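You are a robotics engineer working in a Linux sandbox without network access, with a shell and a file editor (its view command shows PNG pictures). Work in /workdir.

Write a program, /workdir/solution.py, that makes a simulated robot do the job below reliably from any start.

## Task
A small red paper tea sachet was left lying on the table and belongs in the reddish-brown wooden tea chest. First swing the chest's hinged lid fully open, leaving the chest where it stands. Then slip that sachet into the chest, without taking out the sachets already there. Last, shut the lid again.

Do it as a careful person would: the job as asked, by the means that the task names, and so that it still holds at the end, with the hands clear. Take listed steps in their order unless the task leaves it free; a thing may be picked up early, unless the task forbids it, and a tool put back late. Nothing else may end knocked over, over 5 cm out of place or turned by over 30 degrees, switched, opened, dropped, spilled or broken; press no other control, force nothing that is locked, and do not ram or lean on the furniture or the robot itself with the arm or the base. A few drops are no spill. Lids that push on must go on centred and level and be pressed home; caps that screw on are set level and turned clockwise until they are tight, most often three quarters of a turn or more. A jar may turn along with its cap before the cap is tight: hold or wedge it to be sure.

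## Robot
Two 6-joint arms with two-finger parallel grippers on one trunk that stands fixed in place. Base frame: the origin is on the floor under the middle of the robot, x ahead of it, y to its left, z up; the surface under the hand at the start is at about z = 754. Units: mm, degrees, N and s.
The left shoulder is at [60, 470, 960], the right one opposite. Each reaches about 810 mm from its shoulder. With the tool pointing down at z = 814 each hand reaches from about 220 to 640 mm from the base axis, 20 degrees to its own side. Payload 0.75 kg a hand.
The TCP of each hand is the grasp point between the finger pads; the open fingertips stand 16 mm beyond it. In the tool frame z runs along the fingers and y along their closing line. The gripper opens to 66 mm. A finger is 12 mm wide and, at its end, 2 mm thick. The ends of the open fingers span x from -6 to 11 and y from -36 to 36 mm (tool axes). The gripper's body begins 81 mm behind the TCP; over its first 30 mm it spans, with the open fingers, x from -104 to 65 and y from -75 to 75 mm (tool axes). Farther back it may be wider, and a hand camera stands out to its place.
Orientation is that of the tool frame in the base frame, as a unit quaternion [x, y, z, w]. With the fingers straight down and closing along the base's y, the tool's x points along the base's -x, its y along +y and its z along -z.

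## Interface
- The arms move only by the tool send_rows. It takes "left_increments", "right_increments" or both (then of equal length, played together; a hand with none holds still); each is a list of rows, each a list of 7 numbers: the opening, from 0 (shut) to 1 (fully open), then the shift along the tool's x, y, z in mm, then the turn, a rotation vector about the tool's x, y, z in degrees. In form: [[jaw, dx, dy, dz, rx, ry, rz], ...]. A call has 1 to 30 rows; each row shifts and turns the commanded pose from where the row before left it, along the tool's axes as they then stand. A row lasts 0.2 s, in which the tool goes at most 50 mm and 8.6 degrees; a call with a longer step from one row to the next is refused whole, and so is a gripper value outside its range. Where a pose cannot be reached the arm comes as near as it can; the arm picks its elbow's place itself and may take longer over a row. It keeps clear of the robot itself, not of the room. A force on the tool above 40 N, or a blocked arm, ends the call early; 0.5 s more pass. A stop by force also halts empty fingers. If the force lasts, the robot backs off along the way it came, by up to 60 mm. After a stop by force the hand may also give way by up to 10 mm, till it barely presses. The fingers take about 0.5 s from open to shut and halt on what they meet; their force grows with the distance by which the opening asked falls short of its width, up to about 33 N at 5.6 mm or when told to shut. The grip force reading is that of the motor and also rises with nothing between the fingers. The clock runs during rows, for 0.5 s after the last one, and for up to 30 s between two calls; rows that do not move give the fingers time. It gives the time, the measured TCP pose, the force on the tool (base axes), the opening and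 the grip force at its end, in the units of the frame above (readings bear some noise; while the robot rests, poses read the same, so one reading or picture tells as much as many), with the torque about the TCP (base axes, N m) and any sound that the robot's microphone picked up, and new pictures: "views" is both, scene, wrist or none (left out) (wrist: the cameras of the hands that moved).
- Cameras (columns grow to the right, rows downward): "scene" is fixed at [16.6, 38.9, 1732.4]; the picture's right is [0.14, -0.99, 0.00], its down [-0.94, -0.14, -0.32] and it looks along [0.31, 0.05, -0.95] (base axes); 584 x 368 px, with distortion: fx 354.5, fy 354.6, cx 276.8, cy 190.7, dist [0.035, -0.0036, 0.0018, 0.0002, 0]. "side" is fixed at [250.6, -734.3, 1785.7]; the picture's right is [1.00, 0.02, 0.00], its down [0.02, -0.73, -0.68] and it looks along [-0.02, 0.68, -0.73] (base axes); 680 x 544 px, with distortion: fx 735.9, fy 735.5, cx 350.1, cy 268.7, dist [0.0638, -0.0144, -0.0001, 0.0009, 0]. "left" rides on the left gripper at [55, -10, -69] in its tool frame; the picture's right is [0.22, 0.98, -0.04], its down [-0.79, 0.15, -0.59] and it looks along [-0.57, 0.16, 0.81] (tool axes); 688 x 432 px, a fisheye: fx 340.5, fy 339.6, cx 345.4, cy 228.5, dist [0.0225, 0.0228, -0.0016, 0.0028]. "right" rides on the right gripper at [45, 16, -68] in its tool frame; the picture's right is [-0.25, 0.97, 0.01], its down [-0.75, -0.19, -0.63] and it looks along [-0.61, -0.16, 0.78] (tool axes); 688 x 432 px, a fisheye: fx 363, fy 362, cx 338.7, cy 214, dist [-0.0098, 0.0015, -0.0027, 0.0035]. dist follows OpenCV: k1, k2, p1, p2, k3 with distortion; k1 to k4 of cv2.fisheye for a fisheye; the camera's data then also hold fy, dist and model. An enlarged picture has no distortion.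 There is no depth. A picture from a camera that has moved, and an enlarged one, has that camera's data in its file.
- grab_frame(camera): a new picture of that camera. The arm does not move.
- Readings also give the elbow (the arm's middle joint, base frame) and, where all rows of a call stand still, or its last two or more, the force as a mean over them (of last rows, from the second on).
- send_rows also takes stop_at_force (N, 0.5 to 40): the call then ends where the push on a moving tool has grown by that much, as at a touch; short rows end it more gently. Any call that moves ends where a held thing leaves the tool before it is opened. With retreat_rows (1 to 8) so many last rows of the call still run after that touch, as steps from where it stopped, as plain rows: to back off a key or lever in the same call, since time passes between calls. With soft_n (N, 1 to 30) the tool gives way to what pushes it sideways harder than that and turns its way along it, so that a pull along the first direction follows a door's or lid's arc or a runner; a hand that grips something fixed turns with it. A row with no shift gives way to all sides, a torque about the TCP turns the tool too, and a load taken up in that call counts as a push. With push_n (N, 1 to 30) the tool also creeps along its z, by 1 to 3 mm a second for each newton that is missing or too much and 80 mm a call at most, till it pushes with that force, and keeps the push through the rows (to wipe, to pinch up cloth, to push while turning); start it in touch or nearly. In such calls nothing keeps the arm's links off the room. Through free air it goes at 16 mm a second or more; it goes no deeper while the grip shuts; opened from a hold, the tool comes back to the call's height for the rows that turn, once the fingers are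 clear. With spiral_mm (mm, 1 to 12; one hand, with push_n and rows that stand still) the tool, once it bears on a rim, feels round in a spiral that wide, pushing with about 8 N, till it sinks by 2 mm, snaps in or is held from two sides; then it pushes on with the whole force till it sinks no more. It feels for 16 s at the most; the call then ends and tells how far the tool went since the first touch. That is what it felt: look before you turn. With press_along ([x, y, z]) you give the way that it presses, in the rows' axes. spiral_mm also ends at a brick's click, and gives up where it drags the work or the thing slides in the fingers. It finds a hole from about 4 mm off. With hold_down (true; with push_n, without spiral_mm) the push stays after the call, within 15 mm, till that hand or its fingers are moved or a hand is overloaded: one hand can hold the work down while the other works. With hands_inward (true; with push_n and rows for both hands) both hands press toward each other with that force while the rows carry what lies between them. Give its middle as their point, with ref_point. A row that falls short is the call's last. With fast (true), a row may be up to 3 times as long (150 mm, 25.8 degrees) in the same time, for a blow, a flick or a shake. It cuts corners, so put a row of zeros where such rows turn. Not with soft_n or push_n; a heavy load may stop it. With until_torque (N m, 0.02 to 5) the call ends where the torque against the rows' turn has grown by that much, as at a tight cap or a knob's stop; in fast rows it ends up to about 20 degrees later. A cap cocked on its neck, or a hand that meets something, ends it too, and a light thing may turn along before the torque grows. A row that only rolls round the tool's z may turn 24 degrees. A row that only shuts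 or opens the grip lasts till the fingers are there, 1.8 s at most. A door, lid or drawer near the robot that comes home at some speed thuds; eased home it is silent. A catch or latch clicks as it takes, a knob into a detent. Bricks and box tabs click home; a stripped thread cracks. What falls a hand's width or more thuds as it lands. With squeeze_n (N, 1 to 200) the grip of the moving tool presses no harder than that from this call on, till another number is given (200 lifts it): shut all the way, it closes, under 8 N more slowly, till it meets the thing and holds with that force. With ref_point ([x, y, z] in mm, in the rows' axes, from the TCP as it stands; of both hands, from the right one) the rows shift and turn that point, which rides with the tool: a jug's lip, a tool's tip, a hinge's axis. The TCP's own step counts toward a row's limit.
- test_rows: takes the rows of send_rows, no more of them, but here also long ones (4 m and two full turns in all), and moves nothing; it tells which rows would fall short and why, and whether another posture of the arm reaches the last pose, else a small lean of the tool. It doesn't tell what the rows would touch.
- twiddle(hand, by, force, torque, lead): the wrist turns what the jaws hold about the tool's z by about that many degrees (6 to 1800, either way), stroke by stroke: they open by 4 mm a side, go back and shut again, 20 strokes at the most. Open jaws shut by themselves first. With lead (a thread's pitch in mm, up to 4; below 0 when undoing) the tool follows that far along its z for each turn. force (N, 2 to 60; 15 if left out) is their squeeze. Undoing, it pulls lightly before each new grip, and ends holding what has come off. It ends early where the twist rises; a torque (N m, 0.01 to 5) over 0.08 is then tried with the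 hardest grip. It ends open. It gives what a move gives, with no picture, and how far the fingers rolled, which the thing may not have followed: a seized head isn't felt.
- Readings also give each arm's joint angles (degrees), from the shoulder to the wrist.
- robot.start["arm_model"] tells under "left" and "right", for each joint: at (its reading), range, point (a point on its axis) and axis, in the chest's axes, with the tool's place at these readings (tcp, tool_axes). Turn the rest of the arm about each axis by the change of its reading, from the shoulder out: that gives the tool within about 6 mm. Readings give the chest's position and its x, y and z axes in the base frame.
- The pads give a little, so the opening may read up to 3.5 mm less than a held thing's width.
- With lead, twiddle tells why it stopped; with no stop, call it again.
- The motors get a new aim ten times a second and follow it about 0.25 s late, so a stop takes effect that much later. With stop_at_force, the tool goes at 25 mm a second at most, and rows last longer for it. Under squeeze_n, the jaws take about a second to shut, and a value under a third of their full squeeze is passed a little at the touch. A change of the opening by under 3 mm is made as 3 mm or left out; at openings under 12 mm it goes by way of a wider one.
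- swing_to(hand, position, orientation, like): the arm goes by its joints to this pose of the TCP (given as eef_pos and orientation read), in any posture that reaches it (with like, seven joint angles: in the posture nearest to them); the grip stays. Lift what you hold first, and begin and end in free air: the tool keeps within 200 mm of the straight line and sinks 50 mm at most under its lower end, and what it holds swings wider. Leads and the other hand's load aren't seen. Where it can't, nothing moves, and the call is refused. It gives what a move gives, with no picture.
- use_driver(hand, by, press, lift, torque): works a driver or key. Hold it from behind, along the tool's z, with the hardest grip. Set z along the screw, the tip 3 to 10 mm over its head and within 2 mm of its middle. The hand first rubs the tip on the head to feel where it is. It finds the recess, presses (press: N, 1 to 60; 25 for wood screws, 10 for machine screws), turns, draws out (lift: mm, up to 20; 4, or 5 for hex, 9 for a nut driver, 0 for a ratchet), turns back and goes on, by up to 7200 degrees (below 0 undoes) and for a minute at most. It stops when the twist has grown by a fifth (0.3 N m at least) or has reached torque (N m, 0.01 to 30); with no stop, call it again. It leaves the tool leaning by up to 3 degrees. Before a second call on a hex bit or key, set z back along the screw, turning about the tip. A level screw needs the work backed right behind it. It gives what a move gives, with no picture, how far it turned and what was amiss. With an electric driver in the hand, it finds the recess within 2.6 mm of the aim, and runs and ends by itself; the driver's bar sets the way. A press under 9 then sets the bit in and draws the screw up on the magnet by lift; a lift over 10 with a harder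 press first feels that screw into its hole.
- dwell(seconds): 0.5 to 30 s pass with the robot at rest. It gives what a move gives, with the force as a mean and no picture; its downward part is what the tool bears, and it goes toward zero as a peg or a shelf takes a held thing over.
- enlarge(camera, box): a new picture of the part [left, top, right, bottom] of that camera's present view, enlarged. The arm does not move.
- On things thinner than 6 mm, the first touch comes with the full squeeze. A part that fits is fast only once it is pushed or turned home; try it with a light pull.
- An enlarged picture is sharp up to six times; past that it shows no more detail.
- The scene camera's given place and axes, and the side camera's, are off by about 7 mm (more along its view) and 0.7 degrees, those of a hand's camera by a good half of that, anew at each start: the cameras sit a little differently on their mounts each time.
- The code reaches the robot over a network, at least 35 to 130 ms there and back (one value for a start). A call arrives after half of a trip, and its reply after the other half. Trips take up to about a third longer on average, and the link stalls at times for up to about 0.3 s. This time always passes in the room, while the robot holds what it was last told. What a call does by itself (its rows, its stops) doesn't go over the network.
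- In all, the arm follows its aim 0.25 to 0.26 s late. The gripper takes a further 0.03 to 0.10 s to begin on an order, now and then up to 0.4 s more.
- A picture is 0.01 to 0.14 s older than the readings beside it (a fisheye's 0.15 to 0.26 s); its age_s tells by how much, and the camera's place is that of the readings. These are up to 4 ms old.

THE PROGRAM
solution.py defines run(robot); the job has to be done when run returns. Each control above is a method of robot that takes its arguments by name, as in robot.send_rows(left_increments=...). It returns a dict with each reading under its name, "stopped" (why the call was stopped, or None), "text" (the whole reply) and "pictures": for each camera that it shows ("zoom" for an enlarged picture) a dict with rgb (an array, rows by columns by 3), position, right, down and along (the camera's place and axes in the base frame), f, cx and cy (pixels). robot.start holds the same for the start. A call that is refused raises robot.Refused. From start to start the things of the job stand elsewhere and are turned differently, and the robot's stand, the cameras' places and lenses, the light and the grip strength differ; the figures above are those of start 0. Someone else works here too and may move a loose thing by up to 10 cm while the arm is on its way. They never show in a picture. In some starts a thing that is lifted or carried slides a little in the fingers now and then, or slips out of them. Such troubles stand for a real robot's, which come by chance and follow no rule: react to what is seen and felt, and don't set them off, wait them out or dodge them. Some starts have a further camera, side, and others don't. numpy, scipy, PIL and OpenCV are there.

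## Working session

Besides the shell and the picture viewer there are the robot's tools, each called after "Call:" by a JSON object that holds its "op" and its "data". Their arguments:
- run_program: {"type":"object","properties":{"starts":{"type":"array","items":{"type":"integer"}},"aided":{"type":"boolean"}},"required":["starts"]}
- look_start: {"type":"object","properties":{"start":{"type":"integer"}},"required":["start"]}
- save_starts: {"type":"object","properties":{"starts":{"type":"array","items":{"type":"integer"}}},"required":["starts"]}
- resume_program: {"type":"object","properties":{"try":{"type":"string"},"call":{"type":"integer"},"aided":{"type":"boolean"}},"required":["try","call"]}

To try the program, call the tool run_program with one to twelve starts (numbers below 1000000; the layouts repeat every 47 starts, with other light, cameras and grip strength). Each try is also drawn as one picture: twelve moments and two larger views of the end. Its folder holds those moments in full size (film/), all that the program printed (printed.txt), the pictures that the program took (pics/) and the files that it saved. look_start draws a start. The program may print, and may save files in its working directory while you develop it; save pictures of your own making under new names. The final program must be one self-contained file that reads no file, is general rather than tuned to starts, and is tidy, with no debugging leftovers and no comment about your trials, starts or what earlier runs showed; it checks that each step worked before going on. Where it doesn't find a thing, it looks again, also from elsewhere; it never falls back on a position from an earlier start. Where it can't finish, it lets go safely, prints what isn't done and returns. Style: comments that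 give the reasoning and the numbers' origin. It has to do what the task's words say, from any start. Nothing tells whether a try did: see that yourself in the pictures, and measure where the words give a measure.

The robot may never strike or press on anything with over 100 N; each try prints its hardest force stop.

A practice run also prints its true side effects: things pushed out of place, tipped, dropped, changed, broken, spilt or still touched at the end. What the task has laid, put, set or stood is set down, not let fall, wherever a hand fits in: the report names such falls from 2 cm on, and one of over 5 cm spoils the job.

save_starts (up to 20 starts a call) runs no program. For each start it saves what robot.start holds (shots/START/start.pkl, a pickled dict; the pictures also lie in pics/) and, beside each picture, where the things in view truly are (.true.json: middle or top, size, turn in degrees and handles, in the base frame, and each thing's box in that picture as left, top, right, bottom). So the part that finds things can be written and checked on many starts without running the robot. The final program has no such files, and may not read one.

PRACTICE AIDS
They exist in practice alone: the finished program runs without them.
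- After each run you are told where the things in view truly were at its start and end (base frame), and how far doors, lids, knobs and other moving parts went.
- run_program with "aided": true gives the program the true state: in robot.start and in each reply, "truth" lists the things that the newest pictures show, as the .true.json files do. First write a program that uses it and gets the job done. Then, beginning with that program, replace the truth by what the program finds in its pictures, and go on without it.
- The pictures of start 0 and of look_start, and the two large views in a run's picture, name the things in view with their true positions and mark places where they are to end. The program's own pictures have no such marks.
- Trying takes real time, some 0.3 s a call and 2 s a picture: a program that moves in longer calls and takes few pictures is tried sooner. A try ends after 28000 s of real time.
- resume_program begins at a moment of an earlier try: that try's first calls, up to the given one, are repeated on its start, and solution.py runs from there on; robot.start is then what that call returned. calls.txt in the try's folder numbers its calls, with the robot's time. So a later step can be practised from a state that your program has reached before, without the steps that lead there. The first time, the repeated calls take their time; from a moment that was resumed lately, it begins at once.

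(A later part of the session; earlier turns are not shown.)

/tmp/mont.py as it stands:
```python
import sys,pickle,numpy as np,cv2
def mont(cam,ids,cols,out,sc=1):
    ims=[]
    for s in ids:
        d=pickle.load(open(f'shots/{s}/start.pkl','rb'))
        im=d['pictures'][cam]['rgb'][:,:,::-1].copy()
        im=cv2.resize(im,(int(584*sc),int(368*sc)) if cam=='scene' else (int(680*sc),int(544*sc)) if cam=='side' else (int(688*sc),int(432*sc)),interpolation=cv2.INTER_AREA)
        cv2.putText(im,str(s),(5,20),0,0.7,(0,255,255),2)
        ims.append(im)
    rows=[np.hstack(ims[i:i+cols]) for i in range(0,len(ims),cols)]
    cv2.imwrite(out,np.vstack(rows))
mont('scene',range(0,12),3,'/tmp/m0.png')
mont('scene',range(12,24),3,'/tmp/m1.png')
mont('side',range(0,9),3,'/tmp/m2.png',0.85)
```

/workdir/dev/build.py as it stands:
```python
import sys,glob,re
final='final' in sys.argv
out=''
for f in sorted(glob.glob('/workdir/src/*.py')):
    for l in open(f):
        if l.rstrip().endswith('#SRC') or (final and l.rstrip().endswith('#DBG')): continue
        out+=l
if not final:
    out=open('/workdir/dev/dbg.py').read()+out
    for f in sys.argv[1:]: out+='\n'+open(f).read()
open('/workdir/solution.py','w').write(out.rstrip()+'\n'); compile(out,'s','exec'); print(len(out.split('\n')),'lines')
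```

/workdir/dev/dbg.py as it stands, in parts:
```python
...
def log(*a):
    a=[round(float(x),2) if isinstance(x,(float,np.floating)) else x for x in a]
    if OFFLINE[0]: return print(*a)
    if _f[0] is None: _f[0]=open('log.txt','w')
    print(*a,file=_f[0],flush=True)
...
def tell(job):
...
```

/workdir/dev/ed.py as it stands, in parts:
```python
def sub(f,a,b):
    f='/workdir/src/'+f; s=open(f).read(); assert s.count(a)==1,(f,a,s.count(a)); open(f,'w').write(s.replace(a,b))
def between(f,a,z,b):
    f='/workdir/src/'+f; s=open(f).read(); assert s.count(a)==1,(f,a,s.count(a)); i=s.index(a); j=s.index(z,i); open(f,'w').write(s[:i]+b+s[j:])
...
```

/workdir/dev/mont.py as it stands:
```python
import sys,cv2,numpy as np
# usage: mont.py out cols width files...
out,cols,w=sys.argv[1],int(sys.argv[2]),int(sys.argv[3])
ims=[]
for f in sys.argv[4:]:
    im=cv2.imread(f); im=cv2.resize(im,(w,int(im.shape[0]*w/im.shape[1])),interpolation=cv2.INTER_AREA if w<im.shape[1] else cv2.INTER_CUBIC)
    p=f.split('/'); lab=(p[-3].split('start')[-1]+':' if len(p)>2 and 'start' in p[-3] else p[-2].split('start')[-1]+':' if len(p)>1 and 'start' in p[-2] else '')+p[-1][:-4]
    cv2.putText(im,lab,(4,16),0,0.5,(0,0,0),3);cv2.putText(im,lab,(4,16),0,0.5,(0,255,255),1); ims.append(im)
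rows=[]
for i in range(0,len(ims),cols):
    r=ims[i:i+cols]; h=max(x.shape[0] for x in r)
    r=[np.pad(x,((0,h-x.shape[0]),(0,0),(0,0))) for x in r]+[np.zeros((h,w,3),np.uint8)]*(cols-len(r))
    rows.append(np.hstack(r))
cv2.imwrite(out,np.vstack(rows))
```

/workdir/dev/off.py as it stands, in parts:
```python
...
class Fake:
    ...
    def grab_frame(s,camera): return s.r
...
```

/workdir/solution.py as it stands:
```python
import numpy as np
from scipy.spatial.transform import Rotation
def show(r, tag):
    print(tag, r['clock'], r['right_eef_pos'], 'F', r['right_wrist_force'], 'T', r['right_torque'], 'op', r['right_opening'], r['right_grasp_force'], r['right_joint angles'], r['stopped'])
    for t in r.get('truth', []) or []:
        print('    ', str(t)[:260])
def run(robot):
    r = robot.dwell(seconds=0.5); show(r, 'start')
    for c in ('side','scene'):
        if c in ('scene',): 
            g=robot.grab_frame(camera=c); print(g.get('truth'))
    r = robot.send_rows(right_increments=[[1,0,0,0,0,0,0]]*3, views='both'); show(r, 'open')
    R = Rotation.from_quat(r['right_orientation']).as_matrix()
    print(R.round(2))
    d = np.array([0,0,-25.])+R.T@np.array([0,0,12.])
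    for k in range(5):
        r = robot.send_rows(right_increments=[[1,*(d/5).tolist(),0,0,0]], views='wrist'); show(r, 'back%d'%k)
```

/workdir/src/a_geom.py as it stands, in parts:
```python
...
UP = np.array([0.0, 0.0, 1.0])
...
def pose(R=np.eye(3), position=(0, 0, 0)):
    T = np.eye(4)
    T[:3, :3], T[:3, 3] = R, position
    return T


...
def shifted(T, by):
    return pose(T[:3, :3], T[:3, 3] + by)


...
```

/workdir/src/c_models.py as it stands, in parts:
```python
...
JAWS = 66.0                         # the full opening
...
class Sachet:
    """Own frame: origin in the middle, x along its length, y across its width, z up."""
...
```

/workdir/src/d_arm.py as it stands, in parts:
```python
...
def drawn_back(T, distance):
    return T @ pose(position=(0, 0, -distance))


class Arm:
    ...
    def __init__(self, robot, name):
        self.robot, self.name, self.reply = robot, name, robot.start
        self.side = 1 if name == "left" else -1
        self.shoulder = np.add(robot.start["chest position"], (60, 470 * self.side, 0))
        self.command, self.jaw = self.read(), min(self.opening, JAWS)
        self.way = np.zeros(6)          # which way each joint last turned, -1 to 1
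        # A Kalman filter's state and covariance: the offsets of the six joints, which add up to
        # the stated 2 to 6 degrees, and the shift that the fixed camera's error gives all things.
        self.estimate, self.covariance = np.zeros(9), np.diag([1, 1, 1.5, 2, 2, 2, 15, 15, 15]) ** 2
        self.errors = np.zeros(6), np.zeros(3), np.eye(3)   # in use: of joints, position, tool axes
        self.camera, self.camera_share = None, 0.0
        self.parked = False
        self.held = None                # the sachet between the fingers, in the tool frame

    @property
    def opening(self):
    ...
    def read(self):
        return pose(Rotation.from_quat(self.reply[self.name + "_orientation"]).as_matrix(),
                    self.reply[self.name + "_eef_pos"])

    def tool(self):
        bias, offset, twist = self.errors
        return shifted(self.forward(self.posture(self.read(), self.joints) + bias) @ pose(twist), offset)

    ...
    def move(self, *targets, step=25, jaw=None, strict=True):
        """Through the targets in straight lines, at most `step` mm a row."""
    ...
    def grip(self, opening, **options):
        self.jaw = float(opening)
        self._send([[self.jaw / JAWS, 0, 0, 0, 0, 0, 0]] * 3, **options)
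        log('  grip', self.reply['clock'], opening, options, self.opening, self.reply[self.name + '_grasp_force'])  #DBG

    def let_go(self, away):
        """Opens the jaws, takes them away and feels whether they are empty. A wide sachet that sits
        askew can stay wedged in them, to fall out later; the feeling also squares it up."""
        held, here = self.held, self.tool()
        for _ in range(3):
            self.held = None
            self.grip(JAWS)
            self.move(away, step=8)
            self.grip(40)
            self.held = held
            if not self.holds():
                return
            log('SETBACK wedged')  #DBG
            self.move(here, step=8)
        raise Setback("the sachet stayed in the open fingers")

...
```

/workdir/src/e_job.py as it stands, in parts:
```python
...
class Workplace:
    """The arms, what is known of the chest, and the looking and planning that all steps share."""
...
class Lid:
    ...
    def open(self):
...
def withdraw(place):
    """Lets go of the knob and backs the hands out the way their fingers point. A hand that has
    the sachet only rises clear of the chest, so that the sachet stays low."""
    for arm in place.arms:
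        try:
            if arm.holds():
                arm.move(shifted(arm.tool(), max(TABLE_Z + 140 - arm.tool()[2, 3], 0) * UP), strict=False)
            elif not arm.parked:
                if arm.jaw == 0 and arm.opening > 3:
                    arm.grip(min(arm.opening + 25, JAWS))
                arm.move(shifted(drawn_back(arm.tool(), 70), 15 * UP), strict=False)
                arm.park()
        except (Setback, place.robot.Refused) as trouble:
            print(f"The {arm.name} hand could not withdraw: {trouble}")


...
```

```bash
cd /workdir; cat dev/putin.py; python3 - <<'EOF'
import glob,re
for f in sorted(glob.glob('runs/03[0-4]_start*/log.txt')):
    L=open(f).read().split('\n')
    for i,l in enumerate(L):
        if l.startswith(' placed'):
            blk=L[i:i+14]
            low=[b for b in blk if b.startswith(' lowest')]
            g=[b for b in blk if b.startswith('  grip') and ' 66.0 {' in b]
            tr=[b for b in blk if 'TRUTH' in b]
            mv=[b for b in blk[1:] if b.startswith('  move')]
            print(f[5:19], l, low[0] if low else '', g[0].split('}')[1] if g else '', tr[0].split('sachet')[-1] if tr else '', re.search(r'err \[.*?\]',mv[0]).group(0) if mv else '', re.search(r'F \[.*?\]',mv[0]).group(0) if mv else '')
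EOF
```

```text
import sys,glob,re
for r in sys.argv[1:]:
  for d in sorted(glob.glob('/workdir/runs/%03d_start*'%int(r))):
    on=0;o=[]
    for l in open(d+'/log.txt'):
        l=re.sub(r'\[ +','[',re.sub(' +',' ',l.strip()))
        if l.startswith('plan put_in'): on=1; o.append(l[12:])
        elif on and l.startswith('sight chest'): o.append(l[12:].split(']')[0]+'] '+l.split()[-1])
        elif l.startswith('lowest'): on=0; o.append(l)
    print(d.split('/')[-1],*o)
030_start106/l  placed [ 2.6 -0.7  7.4]  lowest 20.18  65.1 0.1    TRUTH chest moved [ 6. -3.  0.  0.] lid 92.0 err [-2.2 -2.  -3.4] F [14.9, 17.5, -7.9]
030_start12/lo  placed [-0.2 -0.3 -3.3]  lowest 10.65  65.3 0.0    TRUTH chest moved [19.  -2.   0.   1.7] lid 92.0 err [-1.1 -0.4 -3.4] F [14.8, 18.0, -8.8]
030_start150/l  placed [ 1.2 -2.5  0.6]  lowest 11.35  65.5 0.0    TRUTH chest moved [0.  0.  0.  0.6] lid 92.0 err [-1.3 -1.2 -1.2] F [23.9, 22.8, -4.2]
030_start17/lo  placed [-0.6 -0.7 -1.3]  lowest 12.09  65.5 0.0    TRUTH chest moved [-4.  -2.   0.  -0.6] lid 92.0 err [-1.   0.9 -3.3] F [8.6, -11.3, -9.9]
030_start2/log  placed [-0.7 -2.  -3.2]  lowest 10.97  65.9 0.0    TRUTH chest moved [ 1. -1.  0.  0.] lid 92.0 err [-0.5 -0.  -2.5] F [11.3, 15.4, -7.2]
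030_start21/lo  placed [-0.4 -1.6 -6.1]  lowest 8.87  62.7 0.0  [608.0, -75.0, 793.0] -67.0 50 62.0 err [-1.7 -1.7 -3.1] F [13.9, 13.4, -8.8]
030_start22/lo  placed [ 0.5  0.6 -3.1]  lowest 11.18  66.1 0.1    TRUTH chest moved [ 2.  -3.   0.  -1.8] lid 92.0 err [ 0.1  0.5 -3.7] F [13.3, 18.4, -8.8]
030_start25/lo  placed [ 0.3  0.  -1. ]  lowest 16.14  65.9 0.0    TRUTH chest moved [-2.  -2.   0.  -0.8] lid 92.0 err [-0.6  0.7 -4.7] F [10.0, -11.5, -9.5]
030_start26/lo  placed [ 0.1 -0.5 -1.2]  lowest 8.85  65.9 0.2    TRUTH chest moved [1. 1. 0. 0.] lid 91.7 err [-0.8  1.5 -5. ] F [9.9, -12.8, -10.0]
030_start6/log  placed [1.  2.  0.5]  lowest 13.17  65.9 0.2    TRUTH chest moved [ 3.   0.   0.  -0.6] lid 92.0 err [-1.1 -0.2 -3.2] F [10.3, 20.4, -7.9]
030_start8/log  placed [ 1.2 -1.1  1.9]  lowest 15.21  66.0 0.0  [446.0, 212.0, 794.0] -90.0 13 58.0 err [-1.5  0.5 -4.5] F [10.1, -9.4, -9.4]
031_start13/lo  placed [-0.  -0.9 -1.2]  lowest 10.83  66.0 0.0  [465.0, -113.0, 798.0] -102.0 6 60.0 err [-2.1 -1.2 -2.9] F [9.3, 13.7, -9.0]
031_start20/lo  placed [ 3.8 -2.2 11. ]  lowest 42.29   [459.0, 34.0, 812.0] -90.0 32 59.0 err [-1.6  0.2 -0.8] F [-1.4, 1.3, -7.0]
031_start20/lo  placed [-1.   2.5 -4.6]  lowest 12.95  65.2 0.1  [447.0, 30.0, 789.0] 93.0 133 59.0 err [-0.5  1.3 -3.2] F [9.5, -16.7, -8.8]
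031_start34/lo  placed [ 5.3 -4.  10.3]  lowest 43.23   [447.0, 204.0, 813.0] -86.0 27 61.0 err [ 0.4 -1.2 -3.5] F [-1.5, 0.5, -8.3]
031_start34/lo  placed [ 1.  -1.4  1.4]  lowest 26.18   [449.0, 201.0, 801.0] -82.0 43 61.0 err [-0.7  1.2 -3.7] F [5.7, -8.9, -9.8]
031_start34/lo  placed [ 1.7 -1.4  1.8]  lowest 26.71   [449.0, 201.0, 801.0] -82.0 43 61.0 err [-0.6  1.1 -4.2] F [5.4, -10.7, -8.9]
031_start34/lo  placed [ 1.5 -1.2  3.4]  lowest 28.28   [449.0, 201.0, 801.0] -81.0 43 61.0 err [ 0.5  2.5 -3.2] F [5.7, -10.2, -9.1]
031_start34/lo  placed [ 1.8 -1.6  1.8]  lowest 26.56  65.2 0.1  [450.0, 200.0, 801.0] -81.0 43 61.0 err [ 0.4  0.4 -4.2] F [5.2, -10.9, -9.8]
031_start44/lo  placed [ 2.4 -1.3  7. ]  lowest 43.27   [460.0, 116.0, 807.0] 97.0 18 58.0 err [ 0.4 -0.  -1.7] F [-0.6, 2.3, -9.1]
031_start44/lo  placed [ 4.9 -6.  17.1]  lowest 46.9  66.0 0.1  [465.0, 105.0, 811.0] 97.0 44 58.0 err [-0.7  0.1 -5. ] F [7.3, -13.7, -8.4]
031_start55/lo  placed [ 1.5 -2.4  2.4]  lowest 45.09  65.5 0.1  [454.0, 205.0, 795.0] -91.0 14 58.0 err [-2.3 -1.2 -3.6] F [-2.1, 0.1, -8.4]
031_start55/lo  placed [1.2 0.3 0.6]  lowest 11.31  65.5 0.0    TRUTH chest moved [-2. -3.  0.  0.] lid 92.0 err [ 0.1  1.2 -4.5] F [10.4, -8.6, -10.9]
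031_start8/log  placed [ 2.7 -1.6  6.1]  lowest 37.11   [449.0, 229.0, 797.0] -93.0 26 58.0 err [-1.8 -0.  -4.4] F [-2.3, 0.3, -8.9]
031_start8/log  placed [ 4.7 -6.1 15.4]  lowest 35.13   [454.0, 215.0, 800.0] -92.0 45 58.0 err [-1.4  2.1 -6.3] F [6.9, -8.5, -11.8]
031_start8/log  placed [ 4.4 -7.  16.7]  lowest 36.7   [456.0, 215.0, 802.0] -92.0 47 58.0 err [-1.3 -0.1 -4.7] F [7.5, -8.9, -11.8]
031_start8/log  placed [ 4.9 -5.3 13.7]  lowest 33.85   [455.0, 217.0, 801.0] -92.0 45 58.0 err [-0.9 -0.3 -6.4] F [7.4, -9.7, -11.8]
031_start8/log  placed [ 5.7 -5.9 16.7]  lowest 36.94   [458.0, 216.0, 802.0] -92.0 47 58.0 err [-0.   1.1 -5.1] F [7.5, -9.3, -11.6]
031_start8/log  placed [ 7.  -6.4 17. ]  lowest 42.95  66.0 0.1  [457.0, 215.0, 802.0] -91.0 47 58.0 err [-0.7  0.4 -4.6] F [6.3, -10.0, -11.9]
032_start13/lo  placed [ 0.6 -0.5 -2.8]  lowest 19.99  66.0 0.1  [474.0, -97.0, 789.0] -103.0 42 60.0 err [-1.5 -1.2 -2.8] F [10.0, 14.9, -9.9]
032_start20/lo  placed [ 0.7  2.9 -0.9]  lowest 45.73   [448.0, 20.0, 798.0] 92.0 1 59.0 err [ 0.8  0.5 -1.3] F [4.9, -16.2, -7.3]
032_start20/lo  placed [-1.3  1.8 -3.4]  lowest 12.44  65.8 0.0  [446.0, 28.0, 791.0] 91.0 48 59.0 err [ 0.   0.5 -3. ] F [9.1, -16.0, -8.0]
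032_start34/lo  placed [ 0.9 -1.9  1.7]  lowest 48.57  65.5 0.0  [438.0, 190.0, 804.0] -82.0 5 61.0 err [ 0.2  2.  -3.1] F [5.4, -10.5, -8.6]
032_start34/lo  placed [-2.   1.3 -2.5]  lowest 20.21  65.2 0.1  [444.0, 203.0, 796.0] -81.0 50 61.0 err [-1.6  1.3 -2.4] F [8.2, -8.4, -8.9]
032_start44/lo  placed [ 1.7 -1.8  1.8]  lowest 11.14  66.0 0.1    TRUTH chest moved [4. 1. 0. 0.] lid 92.0 err [-0.6  1.4 -3.1] F [8.9, -13.5, -9.5]
032_start60/lo  placed [ 1.  -1.   0.4]  lowest 47.69  66.1 0.0  [470.0, -114.0, 797.0] -103.0 5 60.0 err [-0.2 -1.  -2.2] F [6.9, 15.3, -8.1]
032_start60/lo  placed [-1.3 -0.8 -3.6]  lowest 13.34  65.4 0.0    TRUTH chest moved [ 2. -1.  0.  0.] lid 91.3 err [-1.6 -0.1 -2.8] F [10.8, 15.4, -8.5]
032_start66/lo  placed [0.3 1.9 2. ]  lowest 14.26  65.8 0.0    TRUTH chest moved [ 7.  -1.   0.   1.7] lid 90.8 err [-1.6 -1.8 -4.2] F [11.6, 12.5, -9.6]
032_start8/log  placed [ 1.1 -2.5  2. ]  lowest 42.49  66.0 0.0  [447.0, 206.0, 795.0] -91.0 13 58.0 err [-0.5  0.3 -3.1] F [7.3, -10.5, -9.6]
032_start8/log  placed [-1.  -1.6 -0.1]  lowest 19.31  65.8 0.1  [453.0, 216.0, 790.0] -91.0 48 58.0 err [-1.2  0.6 -5.1] F [10.9, -8.3, -10.5]
033_start107/l  placed [ 0.   0.3 -1. ]  lowest 9.94  65.2 0.1    TRUTH chest moved [ 1. -1.  0.  0.] lid 91.9 err [-0.7 -1.1 -1.8] F [8.9, 14.4, -9.3]
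033_start13/lo  placed [ 0.8  1.4 -0.9]  lowest 11.38  65.6 0.0    TRUTH chest moved [ 0. -1.  0.  0.] lid 91.7 err [-1.3 -1.4 -3.1] F [9.4, 13.6, -9.3]
033_start17/lo  placed [-1.4  1.5 -2.3]  lowest 10.56  65.5 0.1    TRUTH chest moved [-3.  0.  0.  0.] lid 92.0 err [-0.5  0.9 -2.5] F [9.2, -10.4, -8.5]
033_start26/lo  placed [-1.9  1.2 -4.1]  lowest 5.53  64.8 0.0    TRUTH chest moved [ 3. -3.  0.  0.] lid 92.0 err [-1.9  0.7 -3.9] F [9.0, -14.2, -9.9]
033_start43/lo  placed [-0.7 -0.2 -3. ]  lowest 10.38  65.4 0.0    TRUTH chest moved [1.  3.  0.  0.7] lid 92.0 err [-1.   0.7 -4.5] F [13.8, 12.1, -10.3]
033_start59/lo  placed [-0.3  0.1 -2. ]  lowest 10.47  65.9 0.1    TRUTH chest moved [ 2.  -5.   0.  -1.7] lid 92.0 err [-0.4 -0.1 -2.5] F [14.2, 16.9, -10.2]
033_start60/lo  placed [ 0.8  0.9 -1.7]  lowest 10.12  65.0 0.2    TRUTH chest moved [ 0. -1.  0.  0.] lid 91.0 err [ 0.3 -0.6 -2.2] F [9.6, 14.8, -9.6]
033_start68/lo  placed [-2.3 -1.6 -4.6]  lowest 10.95  62.3 0.2  [604.0, -79.0, 793.0] -67.0 49 62.0 err [-0.9 -0.3 -2.4] F [14.1, 11.9, -10.1]
034_start17/lo  placed [ 0.5 -2.4  0.8]  lowest 17.44  65.5 0.1    TRUTH chest moved [-4. -1.  0.  0.] lid 92.0 err [-0.5  2.  -2.7] F [8.3, -10.8, -8.6]
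034_start26/lo  placed [ 0.2 -0.7 -0.7]  lowest 11.24  64.8 0.0    TRUTH chest moved [ 4.  -2.   0.  -0.5] lid 92.0 err [ 0.1  1.5 -5.1] F [10.5, -13.8, -11.0]
034_start55/lo  placed [ 1.7 -0.7  0.7]  lowest 16.06  65.5 0.0    TRUTH chest moved [-3.  -5.   0.   0.6] lid 92.0 err [ 0.3  0.4 -4.8] F [9.6, -8.9, -10.4]
034_start59/lo  placed [-0.4  0.8 -3.1]  lowest 12.06  65.5 0.0    TRUTH chest moved [ 2.  -3.   0.  -0.6] lid 92.0 err [-1.3 -1.3 -3.3] F [13.0, 17.5, -8.2]
034_start64/lo  placed [ 1.1 -1.1  0.7]  lowest 14.58  65.7 0.1    TRUTH chest moved [ 6.  -2.   0.  -0.6] lid 92.0 err [-1.4  1.3 -3.2] F [8.8, -12.0, -9.2]
034_start73/lo  placed [-0.1 -1.2 -0.4]  lowest 10.57  65.3 0.1    TRUTH chest moved [ 0.  -2.   0.   0.5] lid 92.0 err [ 0.5  2.2 -5.4] F [10.0, -14.9, -9.7]
```

```bash
cd /workdir; P=runs/036_start1003/pics; python3 dev/mont.py /tmp/m.png 2 688 $P/118_right.png $P/123_right.png; python3 dev/build.py
```

```text
1584 lines
```

View /tmp/m.png

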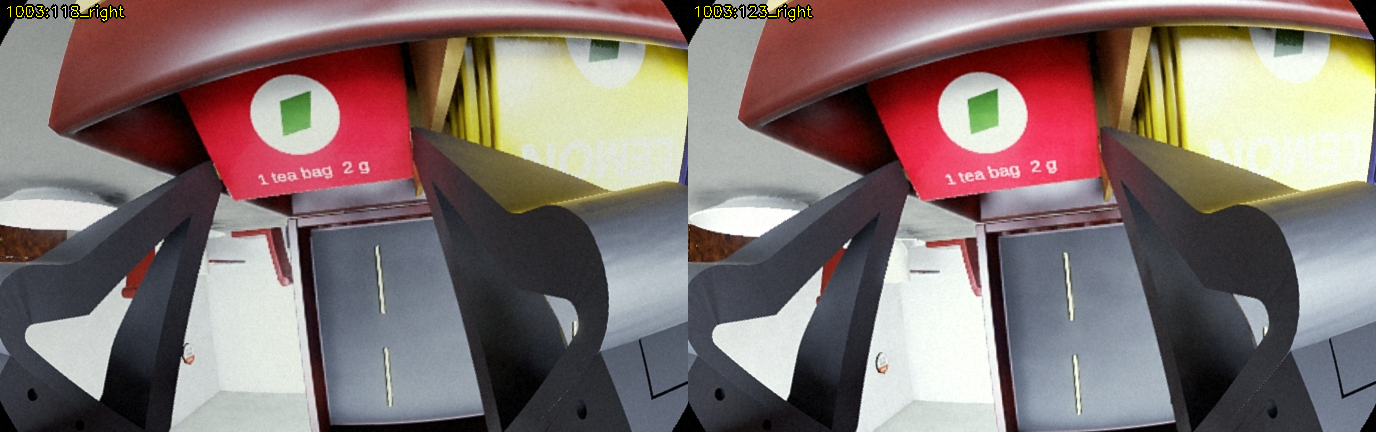

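```bash
cd /workdir; cat dev/ed.py; python3 - <<'EOF'
import sys; sys.path.insert(0,'dev')
from ed import *
sub(D,'''    def let_go(self, away):
''','''    def release(self, opening):
        """Opens the jaws. If they stop short, they are braced between two walls and would take
        the chest along, so they ease off and rise before they try again."""
        for _ in range(3):
            self.grip(opening)
            if self.opening > opening - 1.5:    # free jaws come within about a millimetre
                return
            log('SETBACK braced')  #DBG
            self.grip(max(self.opening - 2, 0))
            self.move(shifted(self.tool(), 8 * UP), step=4)

    def let_go(self, away):
''')
sub(D,'''            self.held = None
            self.grip(JAWS)
''','''            self.held = None
            self.release(JAWS)
''')
sub(J,"arm.grip(min(arm.opening + 25, JAWS))","arm.release(min(arm.opening + 25, JAWS))")
EOF
cat > /tmp/t_rel.py <<'EOF'
def run(robot):
    place = Workplace(robot); arm = place.arms[1]
    arm.jaw = 0; arm.way = np.array([0,1,1,0,0,0.])*0
    arm.held = Sachet(pose(), 0.98)
    tell(place)
    arm.let_go(shifted(drawn_back(arm.tool(), 25), 12 * UP)); tell(place)
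    arm.move(shifted(drawn_back(arm.tool(), 30), 60 * UP)); tell(place)
    robot.grab_frame(camera='right')
EOF
python3 dev/build.py /tmp/t_rel.py
grep -h "^  grip" runs/02[5-9]*/log.txt runs/03*/log.txt | awk '{print $3, $(NF-1)}' | python3 -c "
import sys,collections,numpy as np
d=collections.defaultdict(list)
for l in sys.stdin:
    a,b=map(float,l.split()); 
    if a>0: d[round(a)].append(b-a)
for k,v in sorted(d.items()): print(k,len(v),np.sort(v).round(1)[:14],max(v))
"
```

```text
def sub(f,a,b):
    f='/workdir/src/'+f; s=open(f).read(); assert s.count(a)==1,(f,a,s.count(a)); open(f,'w').write(s.replace(a,b))
def between(f,a,z,b):
    f='/workdir/src/'+f; s=open(f).read(); assert s.count(a)==1,(f,a,s.count(a)); i=s.index(a); j=s.index(z,i); open(f,'w').write(s[:i]+b+s[j:])
A,B,C,D,J='a_geom.py','b_fit.py','c_models.py','d_arm.py','e_job.py'
1604 lines
40 51 [-1.2 -1.1 -1.1 -1.1 -1.1 -1.  -1.  -1.  -1.  -1.  -1.  -1.  -1.  -0.9] 1.8999999999999986
45 147 [-0.8 -0.6 -0.6 -0.6 -0.5 -0.5 -0.5 -0.5 -0.5 -0.5 -0.5 -0.5 -0.4 -0.4] 0.6000000000000014
56 1 [0.1] 0.09999999999999432
59 1 [0.] 0.0
65 1 [0.] 0.0
66 79 [-4.  -3.7 -3.7 -3.3 -3.3 -3.  -2.1 -1.7 -1.2 -1.2 -1.2 -1.  -0.9 -0.8] 0.09999999999999432
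```

Call:
{"op": "resume_program", "data": {"try": "035_start1003", "call": 93, "aided": true}}

```text
start 1003: the program crashed; ended at 136 s after 4 calls; force stops 0; side effects: tea red is still touched; tea chest is still touched; picture: runs/037_start1003/film.png
truly, at the start (base frame, mm): tea chest lid middle [461.0, 176.0, 824.0], turned to 8.4 degrees (shut 0.0, open 92.0); tea sachet middle [331.0, -122.0, 746.0], turned 57.0 degrees; tea sachet middle [398.0, 163.0, 779.0], turned -45.0 degrees; tea sachet middle [348.0, 213.0, 779.0], turned -45.0 degrees; tea chest middle [458.0, 173.0, 765.0], turned -45.0 degrees
truly, at the end (base frame, mm): tea chest lid middle [534.0, 247.0, 863.0], turned to 92.0 degrees (shut 0.0, open 92.0); tea sachet middle [508.0, 73.0, 772.0], turned 133.0 degrees; tea chest top [460.0, 174.0, 749.0], turned -46.0 degrees; tea sachet middle [461.0, 125.0, 779.0], turned -46.0 degrees; tea sachet middle [470.0, 133.0, 779.0], turned -46.0 degrees; tea sachet middle [465.0, 130.0, 779.0], turned -46.0 degrees; tea sachet middle [457.0, 121.0, 779.0], turned -46.0 degrees; tea sachet middle [451.0, 119.0, 779.0], turned -46.0 degrees; tea sachet middle [446.0, 116.0, 779.0], turned -46.0 degrees; tea chest middle [460.0, 174.0, 765.0], turned -46.0 degrees; tea sachet middle [416.0, 179.0, 779.0], turned -46.0 degrees; tea sachet middle [404.0, 167.0, 779.0], turned -46.0 degrees; tea sachet middle [411.0, 176.0, 779.0], turned -46.0 degrees; tea sachet middle [419.0, 184.0, 779.0], turned -46.0 degrees; tea sachet middle [407.0, 172.0, 779.0], turned -46.0 degrees; tea sachet middle [399.0, 163.0, 779.0], turned -46.0 degrees
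truly, parts that move: tea chest lid turns from 0 (shut) to 92 (open) degrees: 8.4 at the start, 8.3 to 92 on the way, 92 at the end
Traceback (most recent call last):
  File "solution.py", line 1601, in run
    arm.let_go(shifted(drawn_back(arm.tool(), 25), 12 * UP)); tell(place)
    ~~~~~~~~~~^^^^^^^^^^^^^^^^^^^^^^^^^^^^^^^^^^^^^^^^^^^^^^
  File "solution.py", line 789, in let_go
    self.release(JAWS)
    ~~~~~~~~~~~~^^^^^^
  File "solution.py", line 780, in release
    self.grip(max(self.opening - 2, 0))
    ~~~~~~~~~^^^^^^^^^^^^^^^^^^^^^^^^^^
  File "solution.py", line 769, in grip
    self._send([[self.jaw / JAWS, 0, 0, 0, 0, 0, 0]] * 3, **options)
    ~~~~~~~~~~^^^^^^^^^^^^^^^^^^^^^^^^^^^^^^^^^^^^^^^^^^^^^^^^^^^^^^
  File "solution.py", line 743, in _send
    raise Setback(trouble or "the arm fell short")
<run_path>.Setback: stopped in row 2 (right hand): the held thing left the tool; the commanded pose is now the measured one
```

```bash
cd /workdir; python3 - <<'EOF'
import sys; sys.path.insert(0,'dev')
from ed import *
between(D,'''    def release(self, opening):''','''    def let_go(''','''    def release(self, opening):
        """Opens the jaws. If they stop short, they are braced between two walls and would take
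        the chest along, so they ease off and rise before they try again."""
        for _ in range(4):
            self.grip(opening)
            if self.opening > opening - 1.5:    # free jaws come within about a millimetre
                return
            log('SETBACK braced')  #DBG
            with suppress(Setback):             # the move ends early if the sachet comes free in it
                self.move(shifted(self.tool(), 10 * UP), step=2, jaw=max(self.opening - 2, 0))

''')
EOF
python3 dev/build.py /tmp/t_rel.py
```

```text
1604 lines
```

Call:
{"op": "resume_program", "data": {"try": "035_start1003", "call": 93, "aided": true}}

```text
start 1003: the program ran to its end; ended at 144 s after 11 calls; force stops 0; side effects: none; picture: runs/038_start1003/film.png
truly, at the start (base frame, mm): tea chest lid middle [461.0, 176.0, 824.0], turned to 8.4 degrees (shut 0.0, open 92.0); tea sachet middle [331.0, -122.0, 746.0], turned 57.0 degrees; tea sachet middle [398.0, 163.0, 779.0], turned -45.0 degrees; tea sachet middle [348.0, 213.0, 779.0], turned -45.0 degrees; tea chest middle [458.0, 173.0, 765.0], turned -45.0 degrees
truly, at the end (base frame, mm): tea chest lid middle [534.0, 247.0, 863.0], turned to 92.0 degrees (shut 0.0, open 92.0); tea sachet middle [509.0, 71.0, 771.0], turned 134.0 degrees; tea chest top [460.0, 174.0, 749.0], turned -46.0 degrees; tea sachet middle [445.0, 116.0, 779.0], turned -46.0 degrees; tea sachet middle [457.0, 121.0, 779.0], turned -46.0 degrees; tea sachet middle [451.0, 119.0, 779.0], turned -46.0 degrees; tea sachet middle [461.0, 125.0, 779.0], turned -46.0 degrees; tea sachet middle [465.0, 130.0, 779.0], turned -46.0 degrees; tea sachet middle [469.0, 133.0, 779.0], turned -46.0 degrees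; tea sachet middle [399.0, 163.0, 779.0], turned -46.0 degrees; tea sachet middle [404.0, 167.0, 779.0], turned -46.0 degrees; tea sachet middle [407.0, 172.0, 779.0], turned -46.0 degrees; tea sachet middle [411.0, 176.0, 779.0], turned -46.0 degrees; tea sachet middle [416.0, 179.0, 779.0], turned -46.0 degrees; tea chest middle [460.0, 174.0, 765.0], turned -46.0 degrees; tea sachet middle [419.0, 184.0, 779.0], turned -46.0 degrees
truly, parts that move: tea chest lid turns from 0 (shut) to 92 (open) degrees: 8.4 at the start, 8.4 to 92 on the way, 92 at the end
```

```bash
cd /workdir; cat runs/038_start1003/log.txt | cut -c1-220
```

```text
   TRUTH chest moved [0. 0. 0. 0.] lid 92.0 sachet [515.0, 79.0, 778.0] 133.0 49 59.0
  grip 134.1 66.0 {} 59.5 0.1
SETBACK braced
STOP stopped in row 4 (right hand): the held thing left the tool; the commanded pose is now the measured one ['clock: 135.5', "right joints allow a turn about the tool's z of: [150.0, -200.0]", 'stopped in row 4 (right h
  resync 136.3 [-0.7 -1.1 -4.6] None
  grip 137.7 66.0 {} 66.1 0.1
  move r 139.0 [498.7  70.  822.9] err [ 1.3 -0.9 -2.1] [ 0.3  0.1 -0.2] F [17.4, 24.2, -8.5] op 66.1 q [ 54.  56.  56. -23.  27.  25.]
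  grip 142.1 40 {} 39.2 0.1
   TRUTH chest moved [0. 0. 0. 0.] lid 92.0 sachet [509.0, 71.0, 771.0] 134.0 37 59.0
  move r 143.6 [481.3  55.  900.3] err [-0.7 -0.2 -2.1] [ 0.2  0.2 -0.3] F [14.3, 19.9, -5.3] op 39.2 q [ 54.  45.  62. -20.  32.  21.]
   TRUTH chest moved [0. 0. 0. 0.] lid 92.0 sachet [509.0, 71.0, 771.0] 134.0 37 59.0
```

```bash
cd /workdir; grep "^  grip [0-9.]* 66.0" runs/02[5-9]*/log.txt runs/03[0-4]*/log.txt | awk '$(NF-1)<64.5'; python3 dev/build.py
```

```text
runs/025_start68/log.txt:  grip 171.9 66.0 {} 62.7 0.0
runs/025_start84/log.txt:  grip 114.7 66.0 {} 63.0 0.1
runs/025_start86/log.txt:  grip 133.7 66.0 {} 64.3 0.2
runs/027_start21/log.txt:  grip 144.7 66.0 {} 62.0 0.2
runs/027_start64/log.txt:  grip 115.8 66.0 {} 63.9 0.1
runs/029_start68/log.txt:  grip 169.2 66.0 {} 62.3 0.0
runs/030_start21/log.txt:  grip 145.1 66.0 {} 62.7 0.0
runs/033_start68/log.txt:  grip 156.6 66.0 {} 62.3 0.2
1595 lines
```

Call:
{"op": "run_program", "data": {"starts": [1003,21,68,84,16], "aided": true}}

```text
start 1003: the program ran to its end; ended at 211 s after 187 calls; force stops 0; side effects: none; picture: runs/039_start1003/film.png
truly, at the start (base frame, mm): tea chest lid middle [461.0, 176.0, 824.0], turned to 8.4 degrees (shut 0.0, open 92.0); tea sachet middle [331.0, -122.0, 746.0], turned 57.0 degrees; tea sachet middle [398.0, 163.0, 779.0], turned -45.0 degrees; tea sachet middle [348.0, 213.0, 779.0], turned -45.0 degrees; tea chest middle [458.0, 173.0, 765.0], turned -45.0 degrees
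truly, at the end (base frame, mm): tea chest lid middle [459.0, 172.0, 813.0], turned to -0.0 degrees (shut 0.0, open 92.0); tea sachet middle [510.0, 72.0, 770.0], turned 137.0 degrees; tea chest top [459.0, 173.0, 749.0], turned -43.0 degrees; tea chest middle [459.0, 173.0, 765.0], turned -43.0 degrees
truly, parts that move: tea chest lid turns from 0 (shut) to 92 (open) degrees: 8.4 at the start, -0 to 92 on the way, -0 at the end
Done: the sachet is in the chest and the lid is shut.

start 21: the program ran to its end; ended at 212 s after 182 calls; force stops 0; side effects: none; picture: runs/039_start21/film.png
truly, at the start (base frame, mm): tea chest lid middle [589.0, 38.0, 851.0], turned to 15.1 degrees (shut 0.0, open 92.0); tea sachet middle [398.0, -81.0, 760.0], turned -139.0 degrees; tea sachet middle [485.0, 112.0, 795.0], turned -65.0 degrees; tea sachet middle [517.0, 44.0, 795.0], turned -65.0 degrees; tea sachet middle [548.0, -22.0, 795.0], turned -65.0 degrees; tea chest middle [580.0, 34.0, 781.0], turned -65.0 degrees
truly, at the end (base frame, mm): tea chest lid middle [585.0, 35.0, 831.0], turned to -0.0 degrees (shut 0.0, open 92.0); tea sachet middle [592.0, -83.0, 786.0], turned -66.0 degrees; napkin middle [412.0, -439.0, 758.0], its own corners [[450.0, -340.0, 758.0], [450.0, -341.0, 759.0], [463.0, -529.0, 759.0], [465.0, -529.0, 758.0]], 52% lying open; fork middle [590.0, -445.0, 764.0], turned -54.0 degrees
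truly, parts that move: tea chest lid turns from 0 (shut) to 92 (open) degrees: 15.1 at the start, -0 to 92 on the way, -0 at the end
Done: the sachet is in the chest and the lid is shut.

start 68: the program ran to its end; ended at 234 s after 195 calls; force stops 0; side effects: none; picture: runs/039_start68/film.png
truly, at the start (base frame, mm): tea chest lid middle [589.0, 38.0, 851.0], turned to 15.1 degrees (shut 0.0, open 92.0); tea sachet middle [398.0, -81.0, 760.0], turned -139.0 degrees; tea sachet middle [485.0, 112.0, 795.0], turned -65.0 degrees; tea sachet middle [517.0, 44.0, 795.0], turned -65.0 degrees; tea sachet middle [548.0, -22.0, 795.0], turned -65.0 degrees; tea chest middle [580.0, 34.0, 781.0], turned -65.0 degrees
truly, at the end (base frame, mm): tea chest lid middle [585.0, 35.0, 831.0], turned to -0.0 degrees (shut 0.0, open 92.0); tea sachet middle [596.0, -84.0, 786.0], turned 115.0 degrees; napkin middle [412.0, -439.0, 758.0], its own corners [[450.0, -340.0, 758.0], [450.0, -341.0, 759.0], [463.0, -529.0, 759.0], [465.0, -529.0, 758.0]], 52% lying open
truly, parts that move: tea chest lid turns from 0 (shut) to 92 (open) degrees: 15.1 at the start, -0 to 92 on the way, -0 at the end
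Setback while trying to put the sachet into the chest: the sachet is no longer where it was
Done: the sachet is in the chest and the lid is shut.

start 84: the program ran to its end; ended at 185 s after 171 calls; force stops 0; side effects: none; picture: runs/039_start84/film.png
truly, at the start (base frame, mm): tea chest lid middle [487.0, 37.0, 824.0], turned to -0.0 degrees (shut 0.0, open 92.0); tea sachet middle [352.0, -146.0, 759.0], turned -34.0 degrees; tea chest middle [487.0, 37.0, 778.0], turned -92.0 degrees; napkin middle [402.0, -363.0, 758.0], its own corners [[441.0, -264.0, 757.0], [440.0, -265.0, 759.0], [452.0, -453.0, 758.0], [454.0, -452.0, 757.0]], 52% lying open
truly, at the end (base frame, mm): tea chest lid middle [482.0, 35.0, 824.0], turned to -0.0 degrees (shut 0.0, open 92.0); tea sachet middle [442.0, -67.0, 782.0], turned -91.0 degrees; napkin middle [402.0, -363.0, 758.0], its own corners [[441.0, -264.0, 757.0], [440.0, -265.0, 759.0], [452.0, -453.0, 758.0], [454.0, -452.0, 757.0]], 52% lying open; fork middle [556.0, -310.0, 763.0], turned -66.0 degrees
truly, parts that move: tea chest lid turns from 0 (shut) to 92 (open) degrees: -0 at the start, -0 to 92 on the way, -0 at the end
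Done: the sachet is in the chest and the lid is shut.

start 16: the program ran to its end; ended at 215 s after 187 calls; force stops 0; side effects: none; picture: runs/039_start16/film.png
truly, at the start (base frame, mm): tea chest lid middle [461.0, 176.0, 824.0], turned to 8.4 degrees (shut 0.0, open 92.0); tea sachet middle [331.0, -122.0, 746.0], turned 57.0 degrees; tea sachet middle [447.0, 113.0, 779.0], turned -45.0 degrees; tea sachet middle [398.0, 163.0, 779.0], turned -45.0 degrees; tea sachet middle [348.0, 213.0, 779.0], turned -45.0 degrees; tea chest middle [458.0, 173.0, 765.0], turned -45.0 degrees
truly, at the end (base frame, mm): tea chest lid middle [459.0, 170.0, 813.0], turned to -0.0 degrees (shut 0.0, open 92.0); tea sachet middle [508.0, 68.0, 770.0], turned 136.0 degrees
truly, parts that move: tea chest lid turns from 0 (shut) to 92 (open) degrees: 8.4 at the start, -0 to 92 on the way, -0 at the end
Done: the sachet is in the chest and the lid is shut.
```

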